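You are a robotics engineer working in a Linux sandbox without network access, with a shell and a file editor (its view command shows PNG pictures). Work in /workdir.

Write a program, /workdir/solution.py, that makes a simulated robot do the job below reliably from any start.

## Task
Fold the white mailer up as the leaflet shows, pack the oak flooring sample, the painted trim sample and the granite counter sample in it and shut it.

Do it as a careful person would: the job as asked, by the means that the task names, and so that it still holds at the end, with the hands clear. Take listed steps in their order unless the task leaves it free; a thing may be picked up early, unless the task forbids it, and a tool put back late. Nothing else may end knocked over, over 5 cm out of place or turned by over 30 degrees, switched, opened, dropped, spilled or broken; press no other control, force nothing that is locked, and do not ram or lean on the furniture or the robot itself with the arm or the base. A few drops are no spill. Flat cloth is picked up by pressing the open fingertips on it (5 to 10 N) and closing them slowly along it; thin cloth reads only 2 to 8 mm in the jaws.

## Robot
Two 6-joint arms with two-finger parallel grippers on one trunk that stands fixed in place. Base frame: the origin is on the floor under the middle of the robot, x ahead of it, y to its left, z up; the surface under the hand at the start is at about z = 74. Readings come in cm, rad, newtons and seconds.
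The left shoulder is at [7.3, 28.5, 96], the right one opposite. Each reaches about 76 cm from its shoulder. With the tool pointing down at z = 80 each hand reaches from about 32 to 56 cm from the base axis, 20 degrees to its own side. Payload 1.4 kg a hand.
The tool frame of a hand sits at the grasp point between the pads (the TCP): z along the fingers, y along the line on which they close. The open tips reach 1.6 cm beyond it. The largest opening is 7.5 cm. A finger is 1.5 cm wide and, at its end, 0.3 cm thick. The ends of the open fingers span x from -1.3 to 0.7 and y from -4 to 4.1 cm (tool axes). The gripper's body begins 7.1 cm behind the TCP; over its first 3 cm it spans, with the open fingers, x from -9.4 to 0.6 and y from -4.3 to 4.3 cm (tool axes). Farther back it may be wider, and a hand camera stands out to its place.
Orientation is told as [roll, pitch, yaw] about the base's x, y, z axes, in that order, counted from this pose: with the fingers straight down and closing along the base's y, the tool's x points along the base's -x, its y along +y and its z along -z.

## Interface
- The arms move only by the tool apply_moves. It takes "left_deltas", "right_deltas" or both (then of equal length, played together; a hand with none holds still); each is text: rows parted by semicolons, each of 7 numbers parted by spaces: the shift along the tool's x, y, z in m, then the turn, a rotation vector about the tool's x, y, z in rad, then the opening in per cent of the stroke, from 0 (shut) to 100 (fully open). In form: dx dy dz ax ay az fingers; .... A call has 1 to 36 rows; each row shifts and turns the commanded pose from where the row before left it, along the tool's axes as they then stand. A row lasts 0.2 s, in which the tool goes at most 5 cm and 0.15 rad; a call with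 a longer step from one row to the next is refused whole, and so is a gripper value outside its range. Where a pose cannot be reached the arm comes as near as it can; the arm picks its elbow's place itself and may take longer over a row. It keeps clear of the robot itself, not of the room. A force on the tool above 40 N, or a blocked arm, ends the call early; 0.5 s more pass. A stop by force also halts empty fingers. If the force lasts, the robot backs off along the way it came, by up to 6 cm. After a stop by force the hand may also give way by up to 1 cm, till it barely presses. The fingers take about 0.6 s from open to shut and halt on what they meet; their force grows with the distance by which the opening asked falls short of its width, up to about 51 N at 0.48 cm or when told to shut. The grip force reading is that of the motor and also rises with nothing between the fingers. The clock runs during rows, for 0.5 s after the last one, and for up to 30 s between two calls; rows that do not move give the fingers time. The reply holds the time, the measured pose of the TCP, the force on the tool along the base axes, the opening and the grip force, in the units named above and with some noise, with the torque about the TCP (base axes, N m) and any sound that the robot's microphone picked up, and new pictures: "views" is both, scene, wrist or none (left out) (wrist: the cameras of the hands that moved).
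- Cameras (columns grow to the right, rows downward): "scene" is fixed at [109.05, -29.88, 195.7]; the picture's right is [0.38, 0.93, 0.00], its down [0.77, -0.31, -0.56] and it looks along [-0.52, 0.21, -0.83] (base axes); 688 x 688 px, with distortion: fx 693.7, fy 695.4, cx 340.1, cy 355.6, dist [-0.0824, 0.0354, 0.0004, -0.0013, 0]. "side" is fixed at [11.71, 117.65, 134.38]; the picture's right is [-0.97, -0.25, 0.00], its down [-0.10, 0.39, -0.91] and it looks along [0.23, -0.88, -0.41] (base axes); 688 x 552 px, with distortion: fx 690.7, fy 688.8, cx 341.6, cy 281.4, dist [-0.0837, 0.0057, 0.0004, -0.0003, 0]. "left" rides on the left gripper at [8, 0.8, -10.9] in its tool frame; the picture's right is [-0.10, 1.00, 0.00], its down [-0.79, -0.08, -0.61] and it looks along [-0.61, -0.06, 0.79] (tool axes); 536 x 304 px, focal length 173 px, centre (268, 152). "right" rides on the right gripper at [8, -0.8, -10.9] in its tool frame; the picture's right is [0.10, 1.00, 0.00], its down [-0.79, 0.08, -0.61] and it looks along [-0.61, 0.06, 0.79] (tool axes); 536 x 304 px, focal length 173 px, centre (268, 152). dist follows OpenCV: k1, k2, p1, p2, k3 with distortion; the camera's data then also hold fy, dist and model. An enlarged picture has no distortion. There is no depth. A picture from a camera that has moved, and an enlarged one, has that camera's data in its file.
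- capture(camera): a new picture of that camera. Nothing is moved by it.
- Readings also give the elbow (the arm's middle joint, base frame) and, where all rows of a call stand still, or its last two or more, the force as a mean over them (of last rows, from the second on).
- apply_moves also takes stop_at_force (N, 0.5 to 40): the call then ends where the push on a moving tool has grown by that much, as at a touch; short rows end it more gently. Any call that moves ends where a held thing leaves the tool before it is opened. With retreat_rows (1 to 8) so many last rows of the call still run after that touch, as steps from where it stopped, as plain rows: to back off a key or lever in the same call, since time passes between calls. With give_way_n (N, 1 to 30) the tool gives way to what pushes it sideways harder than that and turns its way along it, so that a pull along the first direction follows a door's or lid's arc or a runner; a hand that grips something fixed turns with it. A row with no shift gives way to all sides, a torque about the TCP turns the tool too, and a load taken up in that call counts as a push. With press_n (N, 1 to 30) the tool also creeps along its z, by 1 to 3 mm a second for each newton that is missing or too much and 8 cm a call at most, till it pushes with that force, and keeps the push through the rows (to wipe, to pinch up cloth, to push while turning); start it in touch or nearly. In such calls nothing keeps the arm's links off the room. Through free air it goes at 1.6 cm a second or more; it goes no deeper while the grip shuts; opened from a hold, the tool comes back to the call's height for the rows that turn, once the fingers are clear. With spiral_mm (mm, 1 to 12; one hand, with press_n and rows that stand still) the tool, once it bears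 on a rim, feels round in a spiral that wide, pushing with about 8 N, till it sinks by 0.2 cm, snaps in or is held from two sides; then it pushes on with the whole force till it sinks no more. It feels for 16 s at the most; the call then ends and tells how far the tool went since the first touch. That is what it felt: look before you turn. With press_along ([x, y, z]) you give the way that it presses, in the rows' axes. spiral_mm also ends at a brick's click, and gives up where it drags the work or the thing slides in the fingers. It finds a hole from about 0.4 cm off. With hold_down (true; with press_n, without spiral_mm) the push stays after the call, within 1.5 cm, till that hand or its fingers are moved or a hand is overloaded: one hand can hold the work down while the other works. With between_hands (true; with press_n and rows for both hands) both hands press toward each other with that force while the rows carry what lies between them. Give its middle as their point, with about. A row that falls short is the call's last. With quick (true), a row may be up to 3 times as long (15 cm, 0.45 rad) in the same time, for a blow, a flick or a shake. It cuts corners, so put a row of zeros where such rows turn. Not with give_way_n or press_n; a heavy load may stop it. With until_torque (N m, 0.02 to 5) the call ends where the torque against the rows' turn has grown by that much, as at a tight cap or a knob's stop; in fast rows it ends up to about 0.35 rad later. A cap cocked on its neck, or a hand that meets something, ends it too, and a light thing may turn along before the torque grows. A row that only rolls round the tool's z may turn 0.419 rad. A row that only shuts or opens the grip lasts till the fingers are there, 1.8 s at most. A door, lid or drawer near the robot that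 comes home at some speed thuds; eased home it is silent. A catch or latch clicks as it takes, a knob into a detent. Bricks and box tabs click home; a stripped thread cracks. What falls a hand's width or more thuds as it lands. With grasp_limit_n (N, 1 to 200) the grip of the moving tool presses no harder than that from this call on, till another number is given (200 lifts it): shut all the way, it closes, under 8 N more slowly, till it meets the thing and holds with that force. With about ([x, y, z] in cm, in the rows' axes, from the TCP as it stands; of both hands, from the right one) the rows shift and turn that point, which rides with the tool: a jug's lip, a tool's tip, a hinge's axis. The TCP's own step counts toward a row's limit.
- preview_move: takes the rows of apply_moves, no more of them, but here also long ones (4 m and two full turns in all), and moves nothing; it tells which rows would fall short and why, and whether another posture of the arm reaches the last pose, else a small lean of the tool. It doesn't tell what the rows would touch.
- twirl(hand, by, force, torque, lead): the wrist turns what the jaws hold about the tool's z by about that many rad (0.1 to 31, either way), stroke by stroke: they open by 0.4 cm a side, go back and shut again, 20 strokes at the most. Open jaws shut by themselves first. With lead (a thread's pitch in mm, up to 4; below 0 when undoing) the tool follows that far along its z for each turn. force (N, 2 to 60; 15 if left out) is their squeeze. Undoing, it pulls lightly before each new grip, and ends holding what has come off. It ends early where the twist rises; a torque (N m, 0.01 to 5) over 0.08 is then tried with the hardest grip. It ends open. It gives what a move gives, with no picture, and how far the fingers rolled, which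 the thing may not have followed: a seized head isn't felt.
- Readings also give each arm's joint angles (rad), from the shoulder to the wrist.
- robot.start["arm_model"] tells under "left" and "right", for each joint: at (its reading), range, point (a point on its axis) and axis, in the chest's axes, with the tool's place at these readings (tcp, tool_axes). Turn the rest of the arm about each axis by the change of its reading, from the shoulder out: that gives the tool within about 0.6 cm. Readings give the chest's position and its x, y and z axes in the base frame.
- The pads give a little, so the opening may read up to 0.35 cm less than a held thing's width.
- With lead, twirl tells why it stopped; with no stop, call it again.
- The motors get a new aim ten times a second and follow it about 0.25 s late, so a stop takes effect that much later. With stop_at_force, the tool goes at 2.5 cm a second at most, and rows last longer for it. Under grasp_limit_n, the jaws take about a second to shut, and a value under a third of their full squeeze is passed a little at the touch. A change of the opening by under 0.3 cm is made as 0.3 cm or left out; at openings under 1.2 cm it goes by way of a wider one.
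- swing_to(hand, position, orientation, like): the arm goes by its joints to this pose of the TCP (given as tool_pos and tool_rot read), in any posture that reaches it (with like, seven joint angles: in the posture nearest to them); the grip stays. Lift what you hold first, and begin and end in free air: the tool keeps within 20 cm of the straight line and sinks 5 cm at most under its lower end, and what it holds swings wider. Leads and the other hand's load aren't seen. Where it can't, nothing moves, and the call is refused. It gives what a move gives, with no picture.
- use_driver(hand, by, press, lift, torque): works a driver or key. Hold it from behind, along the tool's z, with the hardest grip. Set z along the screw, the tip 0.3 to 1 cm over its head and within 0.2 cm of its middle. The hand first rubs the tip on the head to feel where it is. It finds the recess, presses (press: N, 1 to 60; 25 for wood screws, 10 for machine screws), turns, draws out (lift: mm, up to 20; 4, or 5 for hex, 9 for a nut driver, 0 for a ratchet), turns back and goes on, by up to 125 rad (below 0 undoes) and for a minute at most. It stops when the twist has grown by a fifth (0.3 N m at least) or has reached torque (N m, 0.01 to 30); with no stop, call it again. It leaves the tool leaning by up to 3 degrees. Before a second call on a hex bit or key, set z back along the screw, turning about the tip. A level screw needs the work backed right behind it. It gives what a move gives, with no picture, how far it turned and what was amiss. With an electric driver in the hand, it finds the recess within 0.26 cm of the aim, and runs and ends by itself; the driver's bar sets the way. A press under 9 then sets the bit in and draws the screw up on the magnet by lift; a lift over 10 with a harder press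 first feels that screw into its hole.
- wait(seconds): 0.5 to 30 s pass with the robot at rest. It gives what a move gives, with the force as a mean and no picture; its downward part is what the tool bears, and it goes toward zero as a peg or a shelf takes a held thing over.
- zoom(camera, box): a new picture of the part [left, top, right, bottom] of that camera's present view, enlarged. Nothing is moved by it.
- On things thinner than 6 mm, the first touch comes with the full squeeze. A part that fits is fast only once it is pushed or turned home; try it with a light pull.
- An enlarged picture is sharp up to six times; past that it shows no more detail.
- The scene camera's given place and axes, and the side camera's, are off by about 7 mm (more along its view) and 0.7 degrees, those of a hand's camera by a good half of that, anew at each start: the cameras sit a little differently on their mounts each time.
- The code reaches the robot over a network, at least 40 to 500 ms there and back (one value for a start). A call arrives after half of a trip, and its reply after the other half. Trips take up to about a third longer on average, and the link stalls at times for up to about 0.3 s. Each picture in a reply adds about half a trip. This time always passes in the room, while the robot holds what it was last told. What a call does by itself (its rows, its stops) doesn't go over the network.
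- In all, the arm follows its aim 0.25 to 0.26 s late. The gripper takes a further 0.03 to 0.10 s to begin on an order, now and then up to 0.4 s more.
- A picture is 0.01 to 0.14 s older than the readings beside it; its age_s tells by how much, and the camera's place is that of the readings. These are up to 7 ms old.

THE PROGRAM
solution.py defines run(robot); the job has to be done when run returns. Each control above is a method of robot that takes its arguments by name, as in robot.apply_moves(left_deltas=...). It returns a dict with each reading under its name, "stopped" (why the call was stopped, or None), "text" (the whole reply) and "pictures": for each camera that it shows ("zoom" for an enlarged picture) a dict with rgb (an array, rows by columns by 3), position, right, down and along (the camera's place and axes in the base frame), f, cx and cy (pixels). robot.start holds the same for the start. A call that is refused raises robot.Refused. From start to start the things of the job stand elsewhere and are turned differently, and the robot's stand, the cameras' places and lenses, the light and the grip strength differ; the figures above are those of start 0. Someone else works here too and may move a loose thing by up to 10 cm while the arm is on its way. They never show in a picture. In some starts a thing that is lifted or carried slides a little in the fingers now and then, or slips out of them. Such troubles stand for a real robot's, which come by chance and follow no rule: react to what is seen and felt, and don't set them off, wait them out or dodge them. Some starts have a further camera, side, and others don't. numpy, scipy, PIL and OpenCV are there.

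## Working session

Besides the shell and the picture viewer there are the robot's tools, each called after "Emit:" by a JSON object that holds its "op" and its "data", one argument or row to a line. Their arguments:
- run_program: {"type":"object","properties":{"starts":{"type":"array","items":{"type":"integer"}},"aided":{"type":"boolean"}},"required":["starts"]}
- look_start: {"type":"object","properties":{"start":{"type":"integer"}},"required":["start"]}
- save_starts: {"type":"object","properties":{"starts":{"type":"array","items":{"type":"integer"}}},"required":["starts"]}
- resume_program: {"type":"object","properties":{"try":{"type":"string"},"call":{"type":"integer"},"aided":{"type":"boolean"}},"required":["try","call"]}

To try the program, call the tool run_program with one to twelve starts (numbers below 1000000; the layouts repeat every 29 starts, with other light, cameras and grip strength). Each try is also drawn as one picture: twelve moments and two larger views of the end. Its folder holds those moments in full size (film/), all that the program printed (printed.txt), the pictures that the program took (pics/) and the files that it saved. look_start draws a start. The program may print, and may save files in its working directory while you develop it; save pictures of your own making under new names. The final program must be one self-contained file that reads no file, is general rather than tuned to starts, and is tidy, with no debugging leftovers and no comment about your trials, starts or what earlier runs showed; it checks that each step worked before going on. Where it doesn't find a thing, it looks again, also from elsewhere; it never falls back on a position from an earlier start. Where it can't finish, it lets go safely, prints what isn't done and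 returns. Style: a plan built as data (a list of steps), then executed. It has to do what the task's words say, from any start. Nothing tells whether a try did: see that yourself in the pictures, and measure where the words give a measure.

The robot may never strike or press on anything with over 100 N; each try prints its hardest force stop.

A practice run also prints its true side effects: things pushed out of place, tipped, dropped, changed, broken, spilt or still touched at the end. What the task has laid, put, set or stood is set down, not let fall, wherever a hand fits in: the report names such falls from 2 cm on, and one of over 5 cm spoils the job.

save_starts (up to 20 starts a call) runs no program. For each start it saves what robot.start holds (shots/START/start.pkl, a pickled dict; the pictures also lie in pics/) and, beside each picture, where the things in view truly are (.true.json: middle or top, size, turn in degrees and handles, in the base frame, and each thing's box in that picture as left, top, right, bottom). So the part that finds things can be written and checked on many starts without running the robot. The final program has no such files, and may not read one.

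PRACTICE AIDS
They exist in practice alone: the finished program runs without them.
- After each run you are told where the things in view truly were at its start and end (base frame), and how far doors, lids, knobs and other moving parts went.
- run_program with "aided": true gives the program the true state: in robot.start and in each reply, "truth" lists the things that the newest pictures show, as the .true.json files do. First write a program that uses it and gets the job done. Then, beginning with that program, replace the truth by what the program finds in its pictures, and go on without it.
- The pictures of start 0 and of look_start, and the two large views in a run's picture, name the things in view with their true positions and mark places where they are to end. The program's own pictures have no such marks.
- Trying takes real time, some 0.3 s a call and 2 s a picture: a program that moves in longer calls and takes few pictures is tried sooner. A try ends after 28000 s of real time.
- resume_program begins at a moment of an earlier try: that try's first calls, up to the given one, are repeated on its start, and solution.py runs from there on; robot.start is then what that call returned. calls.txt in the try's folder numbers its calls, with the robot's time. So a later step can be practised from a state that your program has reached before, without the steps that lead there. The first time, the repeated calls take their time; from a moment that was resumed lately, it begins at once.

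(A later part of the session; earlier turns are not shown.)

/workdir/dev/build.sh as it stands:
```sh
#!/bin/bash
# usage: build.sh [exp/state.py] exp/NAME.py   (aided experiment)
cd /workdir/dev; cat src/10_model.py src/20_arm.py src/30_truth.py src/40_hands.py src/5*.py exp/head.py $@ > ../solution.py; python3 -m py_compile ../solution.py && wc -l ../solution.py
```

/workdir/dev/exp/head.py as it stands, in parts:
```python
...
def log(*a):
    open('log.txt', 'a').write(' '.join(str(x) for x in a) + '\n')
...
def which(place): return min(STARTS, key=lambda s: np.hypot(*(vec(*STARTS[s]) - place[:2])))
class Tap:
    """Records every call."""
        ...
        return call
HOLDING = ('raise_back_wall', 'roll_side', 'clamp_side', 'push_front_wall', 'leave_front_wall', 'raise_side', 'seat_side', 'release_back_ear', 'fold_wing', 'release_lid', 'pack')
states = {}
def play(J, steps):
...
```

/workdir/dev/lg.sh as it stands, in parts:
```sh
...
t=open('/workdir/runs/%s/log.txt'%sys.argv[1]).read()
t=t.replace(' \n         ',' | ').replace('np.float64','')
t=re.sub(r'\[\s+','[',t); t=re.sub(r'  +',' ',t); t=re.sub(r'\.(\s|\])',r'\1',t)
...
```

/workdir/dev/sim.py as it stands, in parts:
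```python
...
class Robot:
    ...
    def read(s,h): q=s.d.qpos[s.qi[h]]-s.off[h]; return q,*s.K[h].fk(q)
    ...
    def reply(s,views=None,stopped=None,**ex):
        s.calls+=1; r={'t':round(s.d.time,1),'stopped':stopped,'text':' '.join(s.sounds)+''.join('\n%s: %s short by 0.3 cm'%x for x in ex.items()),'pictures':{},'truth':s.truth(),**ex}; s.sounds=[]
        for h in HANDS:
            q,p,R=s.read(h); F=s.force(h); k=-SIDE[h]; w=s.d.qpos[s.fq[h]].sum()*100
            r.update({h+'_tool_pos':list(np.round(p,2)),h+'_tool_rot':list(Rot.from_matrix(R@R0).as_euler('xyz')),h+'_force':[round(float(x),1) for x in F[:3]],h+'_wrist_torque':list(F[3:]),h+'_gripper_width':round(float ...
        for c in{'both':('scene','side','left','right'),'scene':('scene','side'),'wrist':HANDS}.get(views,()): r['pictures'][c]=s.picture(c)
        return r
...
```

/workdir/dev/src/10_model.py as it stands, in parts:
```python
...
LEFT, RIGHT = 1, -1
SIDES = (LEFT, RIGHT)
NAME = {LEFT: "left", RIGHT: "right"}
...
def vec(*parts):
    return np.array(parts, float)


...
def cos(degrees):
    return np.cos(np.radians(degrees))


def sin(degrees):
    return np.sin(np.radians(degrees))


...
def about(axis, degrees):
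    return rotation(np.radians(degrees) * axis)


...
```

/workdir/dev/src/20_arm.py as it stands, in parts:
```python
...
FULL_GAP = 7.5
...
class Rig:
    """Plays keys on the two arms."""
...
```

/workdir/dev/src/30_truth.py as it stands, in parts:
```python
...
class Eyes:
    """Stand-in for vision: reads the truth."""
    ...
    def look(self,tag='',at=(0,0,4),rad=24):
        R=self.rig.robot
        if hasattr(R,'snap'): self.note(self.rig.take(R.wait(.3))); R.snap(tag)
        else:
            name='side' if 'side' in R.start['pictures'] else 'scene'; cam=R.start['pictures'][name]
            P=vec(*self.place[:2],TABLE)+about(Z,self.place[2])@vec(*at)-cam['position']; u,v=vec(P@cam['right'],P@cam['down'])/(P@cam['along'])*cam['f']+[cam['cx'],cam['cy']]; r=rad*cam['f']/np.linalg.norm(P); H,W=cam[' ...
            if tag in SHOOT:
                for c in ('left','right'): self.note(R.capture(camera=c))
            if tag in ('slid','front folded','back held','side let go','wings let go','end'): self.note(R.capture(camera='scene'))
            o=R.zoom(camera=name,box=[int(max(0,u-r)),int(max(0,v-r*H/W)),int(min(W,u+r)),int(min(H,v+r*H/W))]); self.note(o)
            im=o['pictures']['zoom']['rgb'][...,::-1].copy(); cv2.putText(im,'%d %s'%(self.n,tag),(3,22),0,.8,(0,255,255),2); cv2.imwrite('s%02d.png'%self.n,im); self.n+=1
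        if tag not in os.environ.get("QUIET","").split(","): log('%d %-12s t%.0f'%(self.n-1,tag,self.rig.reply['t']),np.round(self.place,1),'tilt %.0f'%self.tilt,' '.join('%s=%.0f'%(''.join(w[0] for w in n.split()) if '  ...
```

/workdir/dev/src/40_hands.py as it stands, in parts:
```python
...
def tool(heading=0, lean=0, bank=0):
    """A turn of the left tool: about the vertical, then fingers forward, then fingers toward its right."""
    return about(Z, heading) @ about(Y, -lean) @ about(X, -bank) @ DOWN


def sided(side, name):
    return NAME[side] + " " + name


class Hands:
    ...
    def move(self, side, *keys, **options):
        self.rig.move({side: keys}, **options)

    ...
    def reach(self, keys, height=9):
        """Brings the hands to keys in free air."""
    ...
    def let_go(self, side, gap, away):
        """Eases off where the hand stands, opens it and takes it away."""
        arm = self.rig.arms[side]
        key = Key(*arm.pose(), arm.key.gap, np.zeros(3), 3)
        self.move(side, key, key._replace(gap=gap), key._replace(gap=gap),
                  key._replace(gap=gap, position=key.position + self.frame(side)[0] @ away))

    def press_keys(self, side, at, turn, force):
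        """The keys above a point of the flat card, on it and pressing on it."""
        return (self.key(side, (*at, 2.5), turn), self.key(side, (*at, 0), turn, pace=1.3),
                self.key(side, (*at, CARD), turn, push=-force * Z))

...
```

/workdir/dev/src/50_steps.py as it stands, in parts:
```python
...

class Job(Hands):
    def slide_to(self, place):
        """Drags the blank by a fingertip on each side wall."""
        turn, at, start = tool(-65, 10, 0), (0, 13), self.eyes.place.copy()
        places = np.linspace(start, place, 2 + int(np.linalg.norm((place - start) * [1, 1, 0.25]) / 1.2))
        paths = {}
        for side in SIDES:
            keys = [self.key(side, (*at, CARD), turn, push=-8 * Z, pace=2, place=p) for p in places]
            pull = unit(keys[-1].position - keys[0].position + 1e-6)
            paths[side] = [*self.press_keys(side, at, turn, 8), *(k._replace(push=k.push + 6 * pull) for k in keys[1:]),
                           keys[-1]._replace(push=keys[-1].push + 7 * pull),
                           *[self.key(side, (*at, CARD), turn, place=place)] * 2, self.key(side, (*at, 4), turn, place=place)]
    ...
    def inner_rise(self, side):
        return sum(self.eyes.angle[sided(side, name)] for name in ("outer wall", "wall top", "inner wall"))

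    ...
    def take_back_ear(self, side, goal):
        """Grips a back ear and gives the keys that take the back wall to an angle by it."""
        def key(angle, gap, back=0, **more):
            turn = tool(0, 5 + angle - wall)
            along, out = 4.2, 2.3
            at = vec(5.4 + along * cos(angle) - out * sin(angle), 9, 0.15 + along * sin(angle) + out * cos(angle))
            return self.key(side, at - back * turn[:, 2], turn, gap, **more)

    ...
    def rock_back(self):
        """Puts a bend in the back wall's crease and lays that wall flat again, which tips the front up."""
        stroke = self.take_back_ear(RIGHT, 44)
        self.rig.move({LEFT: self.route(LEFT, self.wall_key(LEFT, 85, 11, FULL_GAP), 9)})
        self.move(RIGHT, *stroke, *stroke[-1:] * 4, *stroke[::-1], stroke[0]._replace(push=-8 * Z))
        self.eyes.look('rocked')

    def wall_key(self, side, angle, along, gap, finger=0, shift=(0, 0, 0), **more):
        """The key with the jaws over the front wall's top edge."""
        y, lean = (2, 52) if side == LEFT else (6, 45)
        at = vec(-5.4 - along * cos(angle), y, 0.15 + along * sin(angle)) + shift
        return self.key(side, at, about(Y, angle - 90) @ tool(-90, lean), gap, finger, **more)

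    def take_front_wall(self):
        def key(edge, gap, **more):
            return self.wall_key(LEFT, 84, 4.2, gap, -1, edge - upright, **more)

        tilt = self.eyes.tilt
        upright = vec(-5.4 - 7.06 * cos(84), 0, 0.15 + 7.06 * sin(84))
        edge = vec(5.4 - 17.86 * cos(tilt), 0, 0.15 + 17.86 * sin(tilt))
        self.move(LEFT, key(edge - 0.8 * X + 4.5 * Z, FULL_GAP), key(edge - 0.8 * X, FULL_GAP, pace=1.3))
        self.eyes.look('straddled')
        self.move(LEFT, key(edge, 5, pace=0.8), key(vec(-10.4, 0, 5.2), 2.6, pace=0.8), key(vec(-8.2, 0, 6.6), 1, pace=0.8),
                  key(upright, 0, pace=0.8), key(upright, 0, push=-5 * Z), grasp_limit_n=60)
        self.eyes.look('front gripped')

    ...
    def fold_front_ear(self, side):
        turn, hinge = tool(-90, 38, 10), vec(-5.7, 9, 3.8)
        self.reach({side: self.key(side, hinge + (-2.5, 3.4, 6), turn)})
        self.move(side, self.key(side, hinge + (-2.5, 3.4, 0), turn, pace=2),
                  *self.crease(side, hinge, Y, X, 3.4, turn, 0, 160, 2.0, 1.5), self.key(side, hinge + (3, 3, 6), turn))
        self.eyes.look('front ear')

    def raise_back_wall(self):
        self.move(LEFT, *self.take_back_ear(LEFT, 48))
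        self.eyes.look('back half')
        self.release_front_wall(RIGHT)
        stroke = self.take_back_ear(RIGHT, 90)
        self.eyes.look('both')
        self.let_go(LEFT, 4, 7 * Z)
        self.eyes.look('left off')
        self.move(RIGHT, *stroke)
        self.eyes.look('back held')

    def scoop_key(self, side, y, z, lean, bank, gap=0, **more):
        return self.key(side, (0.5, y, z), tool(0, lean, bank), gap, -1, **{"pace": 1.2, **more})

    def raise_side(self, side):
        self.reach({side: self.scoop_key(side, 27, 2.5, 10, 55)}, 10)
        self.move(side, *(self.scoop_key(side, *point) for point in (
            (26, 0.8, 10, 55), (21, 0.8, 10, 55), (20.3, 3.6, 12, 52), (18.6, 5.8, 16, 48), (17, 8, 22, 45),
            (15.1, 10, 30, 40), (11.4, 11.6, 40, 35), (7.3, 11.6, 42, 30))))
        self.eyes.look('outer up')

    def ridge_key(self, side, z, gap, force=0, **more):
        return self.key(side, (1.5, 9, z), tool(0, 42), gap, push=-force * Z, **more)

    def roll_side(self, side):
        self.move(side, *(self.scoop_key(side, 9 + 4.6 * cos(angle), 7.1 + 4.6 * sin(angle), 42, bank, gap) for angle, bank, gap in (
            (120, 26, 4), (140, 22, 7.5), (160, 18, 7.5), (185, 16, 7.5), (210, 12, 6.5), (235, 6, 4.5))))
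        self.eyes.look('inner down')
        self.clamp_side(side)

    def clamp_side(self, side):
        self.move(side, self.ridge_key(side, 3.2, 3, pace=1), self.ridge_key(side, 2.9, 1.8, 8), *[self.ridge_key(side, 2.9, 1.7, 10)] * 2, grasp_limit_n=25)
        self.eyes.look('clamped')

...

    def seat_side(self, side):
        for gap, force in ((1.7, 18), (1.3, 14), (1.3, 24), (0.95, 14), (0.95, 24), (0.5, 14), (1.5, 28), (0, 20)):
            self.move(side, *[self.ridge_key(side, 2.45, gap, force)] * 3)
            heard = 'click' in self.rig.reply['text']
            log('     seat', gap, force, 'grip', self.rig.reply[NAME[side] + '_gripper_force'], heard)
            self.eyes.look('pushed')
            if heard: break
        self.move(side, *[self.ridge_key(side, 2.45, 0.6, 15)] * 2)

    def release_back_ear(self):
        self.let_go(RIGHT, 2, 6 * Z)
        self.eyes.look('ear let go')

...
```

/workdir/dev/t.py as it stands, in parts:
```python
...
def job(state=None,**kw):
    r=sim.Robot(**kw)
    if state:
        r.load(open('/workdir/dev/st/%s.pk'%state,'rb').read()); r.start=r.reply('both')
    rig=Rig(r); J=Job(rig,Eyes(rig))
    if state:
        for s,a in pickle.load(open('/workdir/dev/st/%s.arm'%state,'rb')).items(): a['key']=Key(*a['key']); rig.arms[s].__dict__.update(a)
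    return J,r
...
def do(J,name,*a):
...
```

View /workdir/pics/m.png

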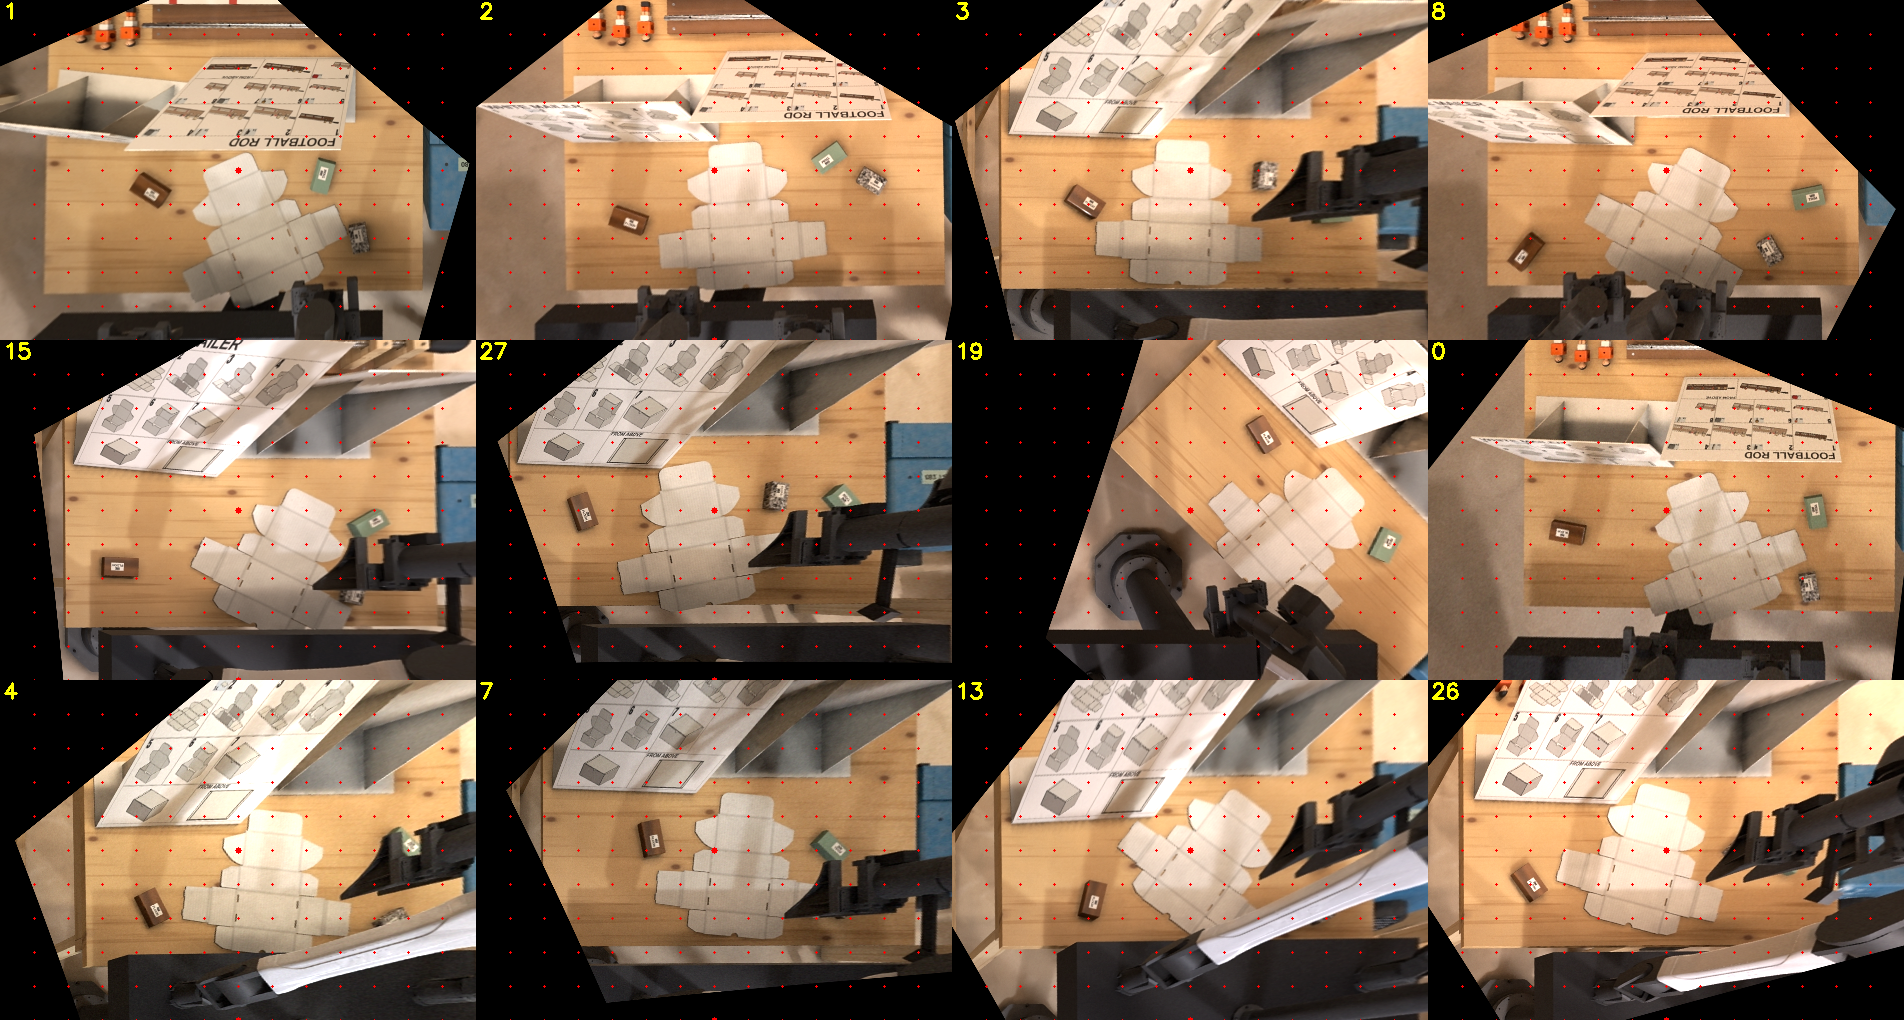

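```bash
cd /workdir/dev; python3 - <<'E'
s=open('src/50_steps.py').read()
s=s.replace("y, lean = (2, 52) if side == LEFT else (6, 45)","y, lean = (1.5, 49) if side == LEFT else (6, 45)")
s=s.replace('''        self.let_go(LEFT, 4, 7 * Z)
        self.eyes.look('left off')
''','''        self.let_go(LEFT, 4, 6 * Z - 3 * X)
        self.move(LEFT, self.scoop_key(LEFT, 24, 12, 10, 48, pace=4))
        self.eyes.look('left off')
''')
a=s.index("    def raise_side("); b=s.index("    def ridge_key(")
s=s[:a]+'''    def raise_side(self, side):
        edge = 16.9 + 6.9 * cos(self.inner_rise(side))
        self.reach({side: self.scoop_key(side, edge + 2.5, 3.5, 10, 48)}, 10)
        self.move(side, *(self.scoop_key(side, *point) for point in (
            (edge + 1, 0.9, 10, 48), (20.7, 0.9, 10, 48), (20.2, 3.6, 12, 48), (18.6, 5.8, 16, 46), (17, 8, 22, 44),
            (15.1, 10, 30, 40), (11.4, 11.6, 40, 35), (7.3, 11.6, 42, 30))))
        self.eyes.look('outer up')

'''+s[b:]
a=s.index("    def seat_side("); b=s.index("    def release_back_ear(")
s=s[:a]+'''    def seat_side(self, side):
        for gap, force in ((1.7, 18), (1.3, 14), (0.95, 14), (0.95, 24), (0.5, 14), (1.4, 26), (0, 20)):
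            self.move(side, *[self.ridge_key(side, 2.45, gap, force)] * 3)
            heard = 'click' in self.rig.reply['text']
            log('     seat', gap, force, 'grip', self.rig.reply[NAME[side] + '_gripper_force'], heard)
            self.eyes.look('pushed')
            if heard: break
        self.locked[side] = heard or self.eyes.angle[sided(side, "wall top")] > 84
        self.move(side, *[self.ridge_key(side, 2.45, 0.6 if self.locked[side] else 1.5, 15 if self.locked[side] else 6)] * 2)

'''+s[b:]
s=s.replace("class Job(Hands):\n","class Job(Hands):\n    locked = {}\n\n")
open('src/50_steps.py','w').write(s)
h=open('exp/head.py').read()
h=h.replace("HOLDING = (","HOLDING = ('rock_back', 'take_front_wall', 'fold_front_wall', 'hold_front_wall', 'fold_front_ear', ")
open('exp/head.py','w').write(h)
t=open('src/30_truth.py').read()
import re
t=re.sub(r"SHOOT=\(.*\)","SHOOT=('slid','rocked','straddled','right off','front ear','released','ear lifted','ear folded','inner lifted','over ear','left off','back held','outer up','clamped','side let go','gripped','over box','packed','lid held','tuck folded','lid let go','wings let go','by lid','end')",t)
t=t.replace("('slid','front folded','back held','side let go','wings let go','end')","('back held','side let go','wings let go','end')")
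open('src/30_truth.py','w').write(t)
E
cat > exp/e20.py <<'E'
def run(robot):
    rig = Rig(Tap(robot)); J = Job(rig, Eyes(rig)); s = which(J.eyes.place); log('start', s, J.eyes.place); A = J.eyes.angle
    goal = vec(*{24: (37, 1, 0), 25: (37, 2, 0), 9: (39, -2, 0), 7: (36, -7, 0), 2: (34, -9.5, 2), 13: (36, -2, 0), 28: (36, -6, 0), 0: (35, -11, 2), 6: (38, -3, 0)}[s])
    plan = [('slide_to', goal, lambda: np.linalg.norm((J.eyes.place - goal) * [1, .5, .25]) < 1.0)]
    for d in SIDES:
        plan += [('lift_back_ear', d, lambda d=d: A[sided(d, 'back ear')] > 16), ('fold_back_ear', d), ('lift_inner_wall', d, lambda d=d: J.inner_rise(d) > 23)]
    plan += [('rock_back',), ('take_front_wall',), ('fold_front_wall',), ('fold_front_ear', -1), ('hold_front_wall', -1), ('release_front_wall', 1), ('fold_front_ear', 1), ('raise_back_wall',)]
    plan += [('raise_side', 1, lambda: A['left outer wall'] > 60), ('roll_side', 1), ('seat_side', 1), ('release_back_ear',)]
    if not play(J, plan): return
    if not J.locked[1] and not play(J, [('push_front_wall', -1), ('seat_side', 1), ('leave_front_wall', -1)]): return
    if not J.locked[1]:
        play(J, [('release_side', 1)])
        if A['left outer wall'] < 80: return log('left not locked')
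        return
    if not play(J, [('raise_side', -1, lambda: A['right outer wall'] > 60), ('roll_side', -1), ('seat_side', -1), ('release_side', 1), ('release_side', -1)]): return
    if min(A['left outer wall'], A['right outer wall']) < 80: return log('sides not locked')
    plan = [('pack', n, i) for i, n in enumerate(('oak flooring sample', 'painted trim sample', 'granite counter sample'))]
    plan += [('fold_tuck',), ('fold_wing', 1), ('release_lid',), ('fold_wing', -1), ('release_wings',), ('shut_lid',)]
    play(J, plan)
E
echo "    return True" >> exp/head.py; ./build.sh exp/e20.py; time QUIET=pushed N=150 python3 pre.py 39.1 -1 -37 21 | grep -v '^=='
```

```text
801 ../solution.py
start 13 [ 39.1  -1.  -37. ]
0 slid         t10 [36.3 -1.7 -8.9] tilt 0  
1 slid         t16 [36.  -2.   0.1] tilt 0  
2 ear lifted   t29 [36.1 -2.1 -0.4] tilt 0 lbe=40 
3 ear folded   t38 [36.1 -2.1 -0.4] tilt 0 lbe=86 
4 inner lifted t49 [36.1 -2.1 -0.4] tilt 0 lwt=9 liw=29 
5 ear lifted   t63 [36.1 -2.1 -0.2] tilt 0 rbe=38 
6 ear folded   t72 [36.1 -2.1 -0.2] tilt 0 rbe=87 
7 inner lifted t83 [36.1 -2.  -0.2] tilt 0 rwt=10 riw=35 
8 over ear     t86 [36.1 -2.  -0.2] tilt 0  
9 rocked       t98 [36.2 -2.  -0.3] tilt 16 bw=16 rbe=90 
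10 straddled    t101 [36.2 -2.  -0.3] tilt 13 bw=13 
11 front gripped t104 [36.7 -2.4 -0.3] tilt 0 fw=83 bw=0 
12 right off    t111 [36.7 -2.5 -1. ] tilt 0 bw=6 rbe=87 
13 front over   t119 [36.6 -2.7 -4.2] tilt 7 fw=142 
14 front folded t122 [36.6 -3.1 -2.6] tilt 0 fw=90 
15 front ear    t131 [37.  -2.9 -1.3] tilt 0 rfe=91 
16 wall held    t135 [37.1 -2.8 -0.9] tilt 0  
17 released     t137 [37.1 -2.8 -1.2] tilt 0  
18 front ear    t146 [37.1 -2.9 -1.4] tilt 0 lfe=90 
19 over ear     t151 [37.1 -2.8 -1.4] tilt 0  
20 back half    t156 [37.1 -2.9 -1.5] tilt 0 bw=47 lbe=90 
21 released     t159 [37.1 -2.8 -1.4] tilt 0 fw=82 
22 over ear     t163 [37.1 -2.8 -1.4] tilt 0  
23 both         t166 [37.1 -2.8 -1.4] tilt 0 rbe=90 
24 left off     t171 [37.1 -2.8 -1.4] tilt 0 lbe=86 
25 back held    t174 [37.1 -2.8 -1.9] tilt 0 bw=90 
26 outer up     t183 [37.  -2.8 -1.6] tilt 0 lbe=88 low=80 lwt=14 liw=42 
27 inner down   t186 [37.1 -2.8 -2.3] tilt 0 low=87 lwt=52 liw=90 
28 clamped      t189 [37.2 -2.7 -2.9] tilt 0 low=89 lwt=76 liw=96 rbe=88 
   call 129 a click
31 ear let go   t196 [37.1 -2.8 -3.4] tilt 0 fw=84 bw=84 lwt=90 liw=91 rbe=87 
32 outer up     t206 [36.9 -2.9 -4.6] tilt 0 row=73 rwt=15 riw=53 
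33 inner down   t210 [37.2 -2.6 -3.1] tilt 0 rbe=90 row=25 rwt=78 riw=59 
34 clamped      t212 [37.1 -2.6 -4. ] tilt 0 lbe=90 rbe=88 row=19 rwt=94 riw=85 
42 side let go  t228 [37.  -2.6 -4.4] tilt 0 fw=86 row=23 rwt=91 
43 side let go  t231 [36.8 -3.2 -9.9] tilt 0 row=26 rwt=55 riw=52 
sides not locked
{'hh': (2.8, 'lpweb', 'rpweb', 127.1), 'beam': (5.0, 'rcam', 'beam', 221.3)}
real	0m36.977s
user	0m36.979s
sys	0m0.114s
```

```bash
cd /workdir/dev; python3 - <<'E'
s=open('src/50_steps.py').read()
a=s.index("    def scoop_key("); b=s.index("    def clamp_side(")
s=s[:a]+'''    def scoop_key(self, side, y, z, lean, bank, gap=0, **more):
        """The key with the inner finger's tip at a point of the side's cross-section."""
        return self.key(side, (0.8, y, z), about(X, -bank) @ tool(0, lean), gap, -1, **{"pace": 1.2, **more})

    def raise_side(self, side):
        edge = 16.9 + 6.9 * cos(self.inner_rise(side))
        self.reach({side: self.scoop_key(side, edge + 2.5, 3.5, 10, 48)}, 10)
        self.move(side, *(self.scoop_key(side, *point) for point in (
            (edge + 1, 0.9, 10, 48), (20.7, 0.9, 10, 48), (20.2, 3.6, 12, 48), (18.6, 5.8, 16, 48), (16.6, 7.6, 22, 48),
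            (14.2, 9.2, 30, 48, 3), (11.2, 10.2, 38, 48, 7), (8.5, 10.6, 42, 48, 7.5), (6, 10, 42, 50, 6.2))))
        self.eyes.look('outer up')

    def ridge_key(self, side, z, gap, force=0, **more):
        return self.key(side, (1.5, 9, z), tool(0, 42), gap, push=-force * Z, **more)

    def roll_side(self, side):
        self.move(side, *(self.scoop_key(side, y, z, 42, bank, gap) for y, z, bank, gap in (
            (4.8, 8.3, 34, 5.8), (4.4, 6.3, 16, 5.4), (5.2, 4.6, 5, 4.4))))
        self.eyes.look('inner down')
        self.clamp_side(side)

'''+s[b:]
s=s.replace("turn, hinge = tool(-90, 38, 10), vec(-5.7, 9, 3.8)","turn, hinge = tool(-90, 46, 8), vec(-5.7, 9, 4.2)")
open('src/50_steps.py','w').write(s)
E
./build.sh exp/e20.py; QUIET=pushed N=150 python3 pre.py 28.7 -6.6 4 16 | grep -v '^==' | tail -62 &
sleep 1; cat > c.py <<'E'
from t import *
box=(37,-2,0); J,r=job('walls37',box=box,edge=26)
for st in [('raise_side',1),('roll_side',1)]:
    if not do(J,*st): break
E
python3 c.py > /tmp/c.txt; wait; cat /tmp/c.txt
```

```text
802 ../solution.py
start 2 [28.7 -6.6  4. ]
0 slid         t8 [34.  -9.4  2.6] tilt 0  
1 ear lifted   t22 [34.  -9.4  2.5] tilt 0 lbe=40 
2 ear folded   t30 [34.  -9.4  2.5] tilt 0 lbe=85 
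3 inner lifted t42 [34.  -9.5  2.5] tilt 0 lwt=10 liw=37 
4 ear lifted   t56 [34.  -9.4  2.6] tilt 0 rbe=37 
5 ear folded   t64 [34.  -9.4  2.6] tilt 0 rbe=89 
6 inner lifted t76 [34.  -9.4  2.5] tilt 0 rwt=10 riw=36 
7 over ear     t78 [34.  -9.4  2.5] tilt 0  
8 rocked       t91 [34.  -9.4  2.4] tilt 16 bw=16 
9 straddled    t94 [34.  -9.4  2.4] tilt 13 bw=13 
10 front gripped t97 [34.4 -9.8  2.4] tilt 0 fw=83 bw=0 
11 right off    t104 [34.4 -9.8  1.7] tilt 0 bw=6 
12 front over   t112 [ 33.9 -10.1  -2.8] tilt 8 fw=142 bw=8 
13 front folded t116 [ 34.  -10.7  -0.3] tilt 1 fw=90 bw=6 
14 front ear    t124 [ 34.4 -10.5   0.8] tilt 0 rfe=90 
15 wall held    t128 [ 34.5 -10.4   1.2] tilt 0  
16 released     t131 [ 34.6 -10.4   0.9] tilt 0  
17 front ear    t140 [ 34.6 -10.4   0.7] tilt 0 lfe=88 
18 over ear     t144 [ 34.6 -10.4   0.7] tilt 0  
19 back half    t150 [ 34.6 -10.4   0.7] tilt 0 bw=47 lbe=90 
20 released     t152 [ 34.6 -10.4   0.7] tilt 0 fw=82 
21 over ear     t157 [ 34.6 -10.4   0.8] tilt 0  
22 both         t160 [ 34.6 -10.4   0.8] tilt 0  
23 left off     t164 [ 34.6 -10.4   0.9] tilt 0 lbe=85 
24 back held    t167 [ 34.6 -10.4   0.6] tilt 0 bw=90 
25 outer up     t176 [ 34.6 -10.4   0.4] tilt 0 lbe=89 low=87 lwt=14 liw=53 
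26 inner down   t179 [ 34.7 -10.4   0.2] tilt 0 lfe=90 low=90 lwt=42 liw=86 
27 clamped      t181 [ 34.7 -10.4  -0. ] tilt 0 lwt=74 liw=98 
   call 124 a click
30 ear let go   t188 [ 34.6 -10.5  -0.2] tilt 0 fw=84 bw=84 lwt=88 liw=92 
31 outer up     t199 [ 34.5 -10.5  -0.8] tilt 0 lwt=90 liw=90 row=87 rwt=14 riw=52 
32 inner down   t202 [ 34.5 -10.5  -0.8] tilt 0 rbe=91 row=90 rwt=42 riw=88 
33 clamped      t204 [ 34.5 -10.5  -1.2] tilt 0 rbe=89 rwt=76 riw=96 
   call 142 a click
36 side let go  t212 [ 34.4 -10.5  -0.9] tilt 0 rwt=90 riw=90 
37 side let go  t215 [ 34.4 -10.5  -0.9] tilt 0  
38 gripped      t223 [ 34.6 -10.2  -2.6] tilt 0  
39 over box     t230 [ 34.6 -10.2  -2.6] tilt 0  
40 set down     t233 [ 34.6 -10.2  -2.6] tilt 0  
41 packed       t238 [ 34.6 -10.2  -2.6] tilt 0  
42 gripped      t247 [ 34.6 -10.2  -2.6] tilt 0  
43 over box     t256 [ 34.6 -10.2  -2.6] tilt 0  
44 set down     t259 [ 34.6 -10.2  -2.6] tilt 0  
45 packed       t264 [ 34.6 -10.2  -2.6] tilt 0  
46 gripped      t272 [ 34.6 -10.2  -2.6] tilt 0  
47 over box     t278 [ 34.6 -10.2  -2.6] tilt 0  
48 set down     t280 [ 34.7 -10.2  -2.6] tilt 0  
49 packed       t285 [ 34.7 -10.2  -2.6] tilt 0  
50 lid held     t292 [ 34.4 -10.1  -2.8] tilt 0 lid=5 
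51 tuck over    t299 [ 34.4 -10.1  -2.9] tilt 0 tuck=130 
52 tuck folded  t302 [ 34.4 -10.2  -2.8] tilt 0 bw=86 tuck=70 
53 wing swept   t306 [ 34.3 -10.2  -2.8] tilt 0 lw=126 
54 wing pinched t308 [ 34.2 -10.2  -2.3] tilt 0 lw=172 
   call 219 right hand out of reach, approached as far as the arm can: row 6 q [-0.24  0.55  1.79  1.4  -1.21 -2.06] margin -0.00 short by 0.3 cm
TROUBLE the right hand fell short
    left [ 5.3   5.45 12.08] [2.7 0.9 0.6] [-0.52  0.54  2.05 -0.36  0.98  0.57]
    right [ 4.61 11.21 16.32] [-4.6  6.1 -0.1] [-0.24  0.54  1.8   1.39 -1.22 -2.05]
55 TROUBLE      t310 [ 33.9 -10.9  -1.3] tilt 0  
{'hh': (3.6, 'lpbase', 'rnweb', 126.7), 'beam': (3.6, 'rw2', 'beam', 205.4)}
-1 outer up     t162 [38.7 -2.4 -6.1] tilt 0 fw=82 bw=90 lid=-5 lfe=90 lbe=90 low=90 lwt=16 liw=45 rfe=91 rbe=85 rwt=10 riw=36
== raise_side (1,) 10s  | lbase>tuck 1 rpad>bearR 6 lblade>innerL 1 lpad>innerL 1
-1 inner down   t165 [38.8 -2.5 -7. ] tilt 0 lwt=60 liw=68
-1 clamped      t167 [38.8 -2.5 -7.1] tilt 0 lwt=81 liw=93
== roll_side (1,) 5s  | lpad>innerL 4 rpad>bearR 6 lpad>outerL 3 lrail>topL 7
```

```bash
cd /workdir/dev; python3 - <<'E'
s=open('src/40_hands.py').read()
s=s.replace('''    def press_keys(''','''    def carry(self, sides, place):
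        """Takes the mailer to a place with the hands that grip it."""
        start, paths = self.eyes.place, {}
        for side in sides:
            key = self.rig.arms[side].key
            paths[side] = []
            for x, y, heading in np.linspace(start, place, 5)[1:]:
                turn = about(Z, heading - start[2])
                paths[side].append(key._replace(position=vec(x, y, 0) + turn @ (key.position - vec(*start[:2], 0)),
                                                turn=turn @ key.turn, push=-3 * Z, pace=1.2))
        self.rig.move(paths)
        self.eyes.look('carried')

    def press_keys(''')
open('src/40_hands.py','w').write(s)
s=open('exp/e20.py').read()
s=s.replace("    plan += [('raise_side', 1,","    plan += [('carry', (RIGHT,), vec(38, goal[1], 0)), ('raise_side', 1,")
s=s.replace("('seat_side', -1), ('release_side', 1)","('seat_side', -1), ('carry', SIDES, vec(38, 0, 0)), ('release_side', 1)")
s=s.replace("('release_back_ear',)]","('release_back_ear',)]").replace("        if A['left outer wall'] < 80: return log('left not locked')\n        return\n","        return log('left not locked')\n")
open('exp/e20.py','w').write(s)
h=open('exp/head.py').read()
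h=h.replace("HOLDING = (","HOLDING = ('carry', ")
open('exp/head.py','w').write(h)
E
./build.sh exp/e20.py; QUIET=pushed N=150 python3 pre.py 28.7 -6.6 4 16 | grep -v '^==' | tail -42; python3 lay.py "[(24,(37,1,0)),(25,(37,2,0)),(9,(39,-2,0)),(7,(36,-7,0)),(2,(34,-9.5,2)),(13,(36,-2,0)),(28,(36,-6,0)),(0,(35,-11,2)),(6,(38,-3,0))]" | sed 's/np.float64//g'
```

```text
814 ../solution.py
24 back held    t167 [ 34.6 -10.4   0.6] tilt 0 bw=90 
25 carried      t170 [ 36.7 -10.3   7.3] tilt 0 rbe=97 
26 outer up     t178 [ 36.8 -10.4   7.6] tilt 0 lbe=89 low=88 lwt=14 liw=52 
27 inner down   t181 [ 36.9 -10.5   7.6] tilt 0 lfe=90 low=90 lwt=42 liw=86 
28 clamped      t183 [ 37.  -10.6   7.4] tilt 0 lwt=74 liw=99 
   call 126 a click
31 ear let go   t190 [ 37.  -10.6   7.4] tilt 0 fw=84 bw=84 lwt=88 liw=93 rbe=89 
32 outer up     t200 [ 36.9 -10.7   6.5] tilt 0 lwt=90 liw=90 row=86 rwt=14 riw=53 
33 inner down   t203 [ 36.8 -10.7   6.5] tilt 0 rbe=91 row=90 rwt=39 riw=89 
34 clamped      t205 [ 36.8 -10.7   6.1] tilt 0 rbe=89 rwt=73 riw=99 
   call 144 a click
37 carried      t213 [38.  -0.3 -0. ] tilt 1 rwt=90 riw=90 
38 side let go  t216 [38.  -0.3 -0.3] tilt 0  
39 side let go  t218 [38.  -0.3 -0.5] tilt 0  
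40 gripped      t226 [38.1 -0.2 -1.1] tilt 0  
41 over box     t233 [38.1 -0.2 -1.1] tilt 0  
42 set down     t236 [38.1 -0.2 -1.1] tilt 0  
43 packed       t241 [38.1 -0.2 -1.1] tilt 0  
44 gripped      t249 [38.1 -0.2 -1.1] tilt 0  
45 over box     t258 [38.1 -0.2 -1.1] tilt 0  
46 set down     t261 [38.1 -0.2 -1.1] tilt 0  
47 packed       t266 [38.1 -0.2 -1.1] tilt 0  
48 gripped      t273 [38.1 -0.2 -1.1] tilt 0  
49 over box     t279 [38.1 -0.2 -1.1] tilt 0  
50 set down     t282 [38.1 -0.2 -1.1] tilt 0  
51 packed       t287 [38.1 -0.2 -1.1] tilt 0  
52 lid held     t294 [38.2 -0.1 -2. ] tilt 0 lid=5 
53 tuck over    t300 [38.1 -0.  -2.4] tilt 0 tuck=134 
54 tuck folded  t304 [38.2 -0.  -2.4] tilt 0 tuck=73 
55 wing swept   t308 [38.  -0.  -2.4] tilt 0 lw=125 
56 wing pinched t310 [37.9 -0.1 -1.4] tilt 0 lw=172 
57 lid let go   t313 [37.8 -0.8 -0.7] tilt 0 bw=87 lid=3 
58 wing swept   t318 [37.4 -0.9 -0.6] tilt 0 bw=85 rw=129 
59 wing pinched t319 [37.2 -0.7 -1.7] tilt 0 rw=172 
60 wings let go t323 [37.2 -0.6 -2.1] tilt 0 lid=-0 lw=103 rw=96 
61 by lid       t326 [37.2 -0.6 -2.1] tilt 0  
62 lid 47       t331 [37.1 -0.7 -1.7] tilt 0 lid=46 tuck=109 
63 lid 63       t333 [37.4 -0.7 -2.5] tilt 0 lid=69 tuck=99 
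64 lid down     t337 [37.3 -0.5 -2.3] tilt 0 bw=89 lid=93 tuck=86 
65 lid let go   t340 [37.3 -0.5 -2.2] tilt 0 bw=85 lid=54 tuck=72 
66 end          t343 [37.3 -0.5 -2.2] tilt 0  
{'hh': (3.6, 'lpbase', 'rnweb', 126.7), 'beam': (3.7, 'lw3', 'beam', 94.9)}
24 26.3 [41.   3.7 -1. ] (37, 1, 0) {'oak': 9.7, 'pai': 11.1, 'gra': 5.0} {'oak': 14.8, 'pai': 11.2, 'gra': 5.0}
25 26.3 [39.4  3.9 -9. ] (37, 2, 0) {'oak': 6.8, 'pai': 10.3, 'gra': 0.5} {'oak': 8.6, 'pai': 10.3, 'gra': 1.6}
9 31.3 [42.3 -3.1  8. ] (39, -2, 0) {'oak': 19.4, 'pai': 2.9, 'gra': 13.8} {'oak': 19.4, 'pai': 2.9, 'gra': 16.4}
7 21 [36.2 -7.3 -5. ] (36, -7, 0) {'oak': 4.7, 'pai': 5.7, 'gra': 2.3} {'oak': 6.8, 'pai': 5.7, 'gra': 2.3}
2 16 [28.7 -6.6  4. ] (34, -9.5, 2) {'oak': 4.6, 'pai': 3.8, 'gra': 9.5} {'oak': 5.9, 'pai': 3.8, 'gra': 9.5}
13 21 [ 39.1  -1.  -37. ] (36, -2, 0) {'oak': 2.7, 'pai': 10.0, 'gra': 7.4} {'oak': 3.4, 'pai': 10.0, 'gra': 7.4}
28 21 [ 34.7  -6.1 -25. ] (36, -6, 0) {'oak': 7.5, 'pai': 21.3, 'gra': 3.4} {'oak': 7.6, 'pai': 21.3, 'gra': 7.3}
0 21 [ 31.9 -15.1  21. ] (35, -11, 2) {'oak': 14.0, 'pai': 4.1, 'gra': 0.6} {'oak': 14.0, 'pai': 7.1, 'gra': 1.8}
6 26.3 [ 46.6  -1.5 -35. ] (38, -3, 0) {'oak': 6.6, 'pai': 9.0, 'gra': 4.0} {'oak': 12.0, 'pai': 10.7, 'gra': 4.0}
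```

```bash
cd /workdir/dev; python3 - <<'E'
s=open('src/50_steps.py').read()
s=s.replace("self.wall_key(LEFT, 84, 4.2, gap, -1, edge - upright, **more)","self.wall_key(LEFT, 88, 4.2, gap, -1, edge - upright, **more)").replace("7.06 * cos(84), 0, 0.15 + 7.06 * sin(84)","7.06 * cos(88), 0, 0.15 + 7.06 * sin(88)").replace("self.wall_key(LEFT, 85, 11, FULL_GAP)","self.wall_key(LEFT, 88, 11, FULL_GAP)")
s=s.replace('''        stroke = self.take_back_ear(RIGHT, 90)
        self.eyes.look('both')
''','''        stroke = self.take_back_ear(RIGHT, 90)
        self.eyes.look('both')
        before = self.eyes.place.copy()
        self.carry(SIDES, vec(38, 0.7 * before[1], 0))
        stroke = [self.moved(key, before, self.eyes.place) for key in stroke]
''')
open('src/50_steps.py','w').write(s)
s=open('src/40_hands.py').read()
a=s.index("    def carry("); b=s.index("    def press_keys(")
s=s[:a]+'''    @staticmethod
    def moved(key, start, end):
        """The key as it lies once the mailer has gone from one place to another."""
        turn = about(Z, end[2] - start[2])
        return key._replace(position=vec(*end[:2], 0) + turn @ (key.position - vec(*start[:2], 0)), turn=turn @ key.turn)

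    def carry(self, sides, place):
        """Takes the mailer to a place with the hands that grip it."""
        start = self.eyes.place
        self.rig.move({side: [self.moved(self.rig.arms[side].key, start, on)._replace(push=-3 * Z, pace=1.2)
                              for on in np.linspace(start, place, 5)[1:]] for side in sides})
        self.eyes.look('carried')

'''+s[b:]
open('src/40_hands.py','w').write(s)
s=open('exp/e20.py').read()
s=s.replace("('carry', (RIGHT,), vec(38, goal[1], 0)), ","").replace("2: (34, -9.5, 2)","2: (34.3, -9.7, 0)")
open('exp/e20.py','w').write(s)
E
./build.sh exp/e20.py; (QUIET=pushed N=150 python3 pre.py 28.7 -6.6 4 16 | grep -v '^==' | sed -n '22,36p;$p')
```

```text
817 ../solution.py
20 released     t152 [ 36.1 -11.1  -0.3] tilt 0 fw=82 
21 over ear     t156 [ 36.1 -11.1  -0.5] tilt 0  
22 both         t159 [ 36.1 -11.1  -0.5] tilt 0  
23 carried      t161 [37.9 -8.8  0.4] tilt 0 lbe=89 rbe=92 
24 left off     t166 [37.8 -8.7  1. ] tilt 0 lbe=84 
25 back held    t169 [37.8 -8.6 -0.1] tilt 0 bw=90 rbe=89 
26 outer up     t177 [37.8 -8.6 -0.4] tilt 0 lbe=89 low=87 lwt=14 liw=53 
27 inner down   t180 [37.9 -8.7 -0.6] tilt 0 lfe=90 low=90 lwt=42 liw=85 
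28 clamped      t182 [37.9 -8.7 -0.8] tilt 0 lwt=75 liw=98 
   call 126 a click
31 ear let go   t190 [37.9 -8.7 -1. ] tilt 0 fw=84 bw=84 lwt=88 liw=92 
32 outer up     t200 [37.8 -8.8 -1.6] tilt 0 lwt=90 liw=90 row=87 rwt=14 riw=52 
33 inner down   t203 [37.8 -8.8 -1.6] tilt 0 rbe=92 row=90 rwt=41 riw=87 
34 clamped      t205 [37.7 -8.8 -1.9] tilt 0 rbe=89 rwt=78 riw=94 
   call 144 a click
{'hh': (3.8, 'lpbase', 'rnbase', 126.5), 'beam': (5.0, 'lw3', 'beam', 94.7)}
```

```bash
cd /workdir/dev; (QUIET=pushed N=150 python3 pre.py 42.3 -3.1 8 31.3 | grep -v '^==' | sed -n '1,4p;/TROUBLE/p;/IK/p;/reach/p;$p'; tail -3 /tmp/pre/log.txt;  QUIET=pushed N=150 python3 pre.py 46.6 -1.5 -35 26.3 | grep -v '^==' | sed -n '1,4p;/TROUBLE/p;/IK/p;/reach/p;$p'; tail -3 /tmp/pre/log.txt; grep IK /tmp/pre/log.txt)
```

```text
start 9 [42.3 -3.1  8. ]
0 slid         t9 [39.1 -1.9  2.7] tilt 0  
1 ear lifted   t22 [39.2 -2.   2.1] tilt 0 lbe=40 
2 ear folded   t31 [39.2 -2.   2.1] tilt 0 lbe=85 
{'hh': (3.8, 'lnbase', 'rpbase', 126.7)}
         l tip [-3.   7.9 14. ] gap 7.50 F [-1. -2. -4.] r tip [  1.5 -21.1  12.4] gap 6.00 F [-1.  4. -1.]
66 end          t342 [37.5 -0.5 -2.7] tilt 0  
         l tip [-3.  8. 14.] gap 7.50 F [-1. -2. -3.] r tip [  1.5 -21.1  12.4] gap 6.00 F [-1.  3. -1.]
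start 6 [ 46.6  -1.5 -35. ]
0 slid         t10 [39.5 -2.6 -9.4] tilt 0  
1 slid         t16 [38.4 -3.2 -0.6] tilt 0  
2 ear lifted   t29 [38.5 -3.3 -1.2] tilt 0 lbe=40 
{'hh': (3.5, 'lrail', 'rrail', 3.2)}
         l tip [-3.   7.9 14. ] gap 7.50 F [-1. -2. -4.] r tip [  1.5 -21.1  12.5] gap 6.00 F [-2.  4. -0.]
67 end          t349 [37.5 -0.5 -2.3] tilt 0  
         l tip [-3.  8. 14.] gap 7.50 F [-1. -2. -3.] r tip [  1.5 -21.1  12.5] gap 6.00 F [-2.  4.  0.]
      IK left [-0.43  1.32  0.24  1.54  0.17  1.31] -0.01
```

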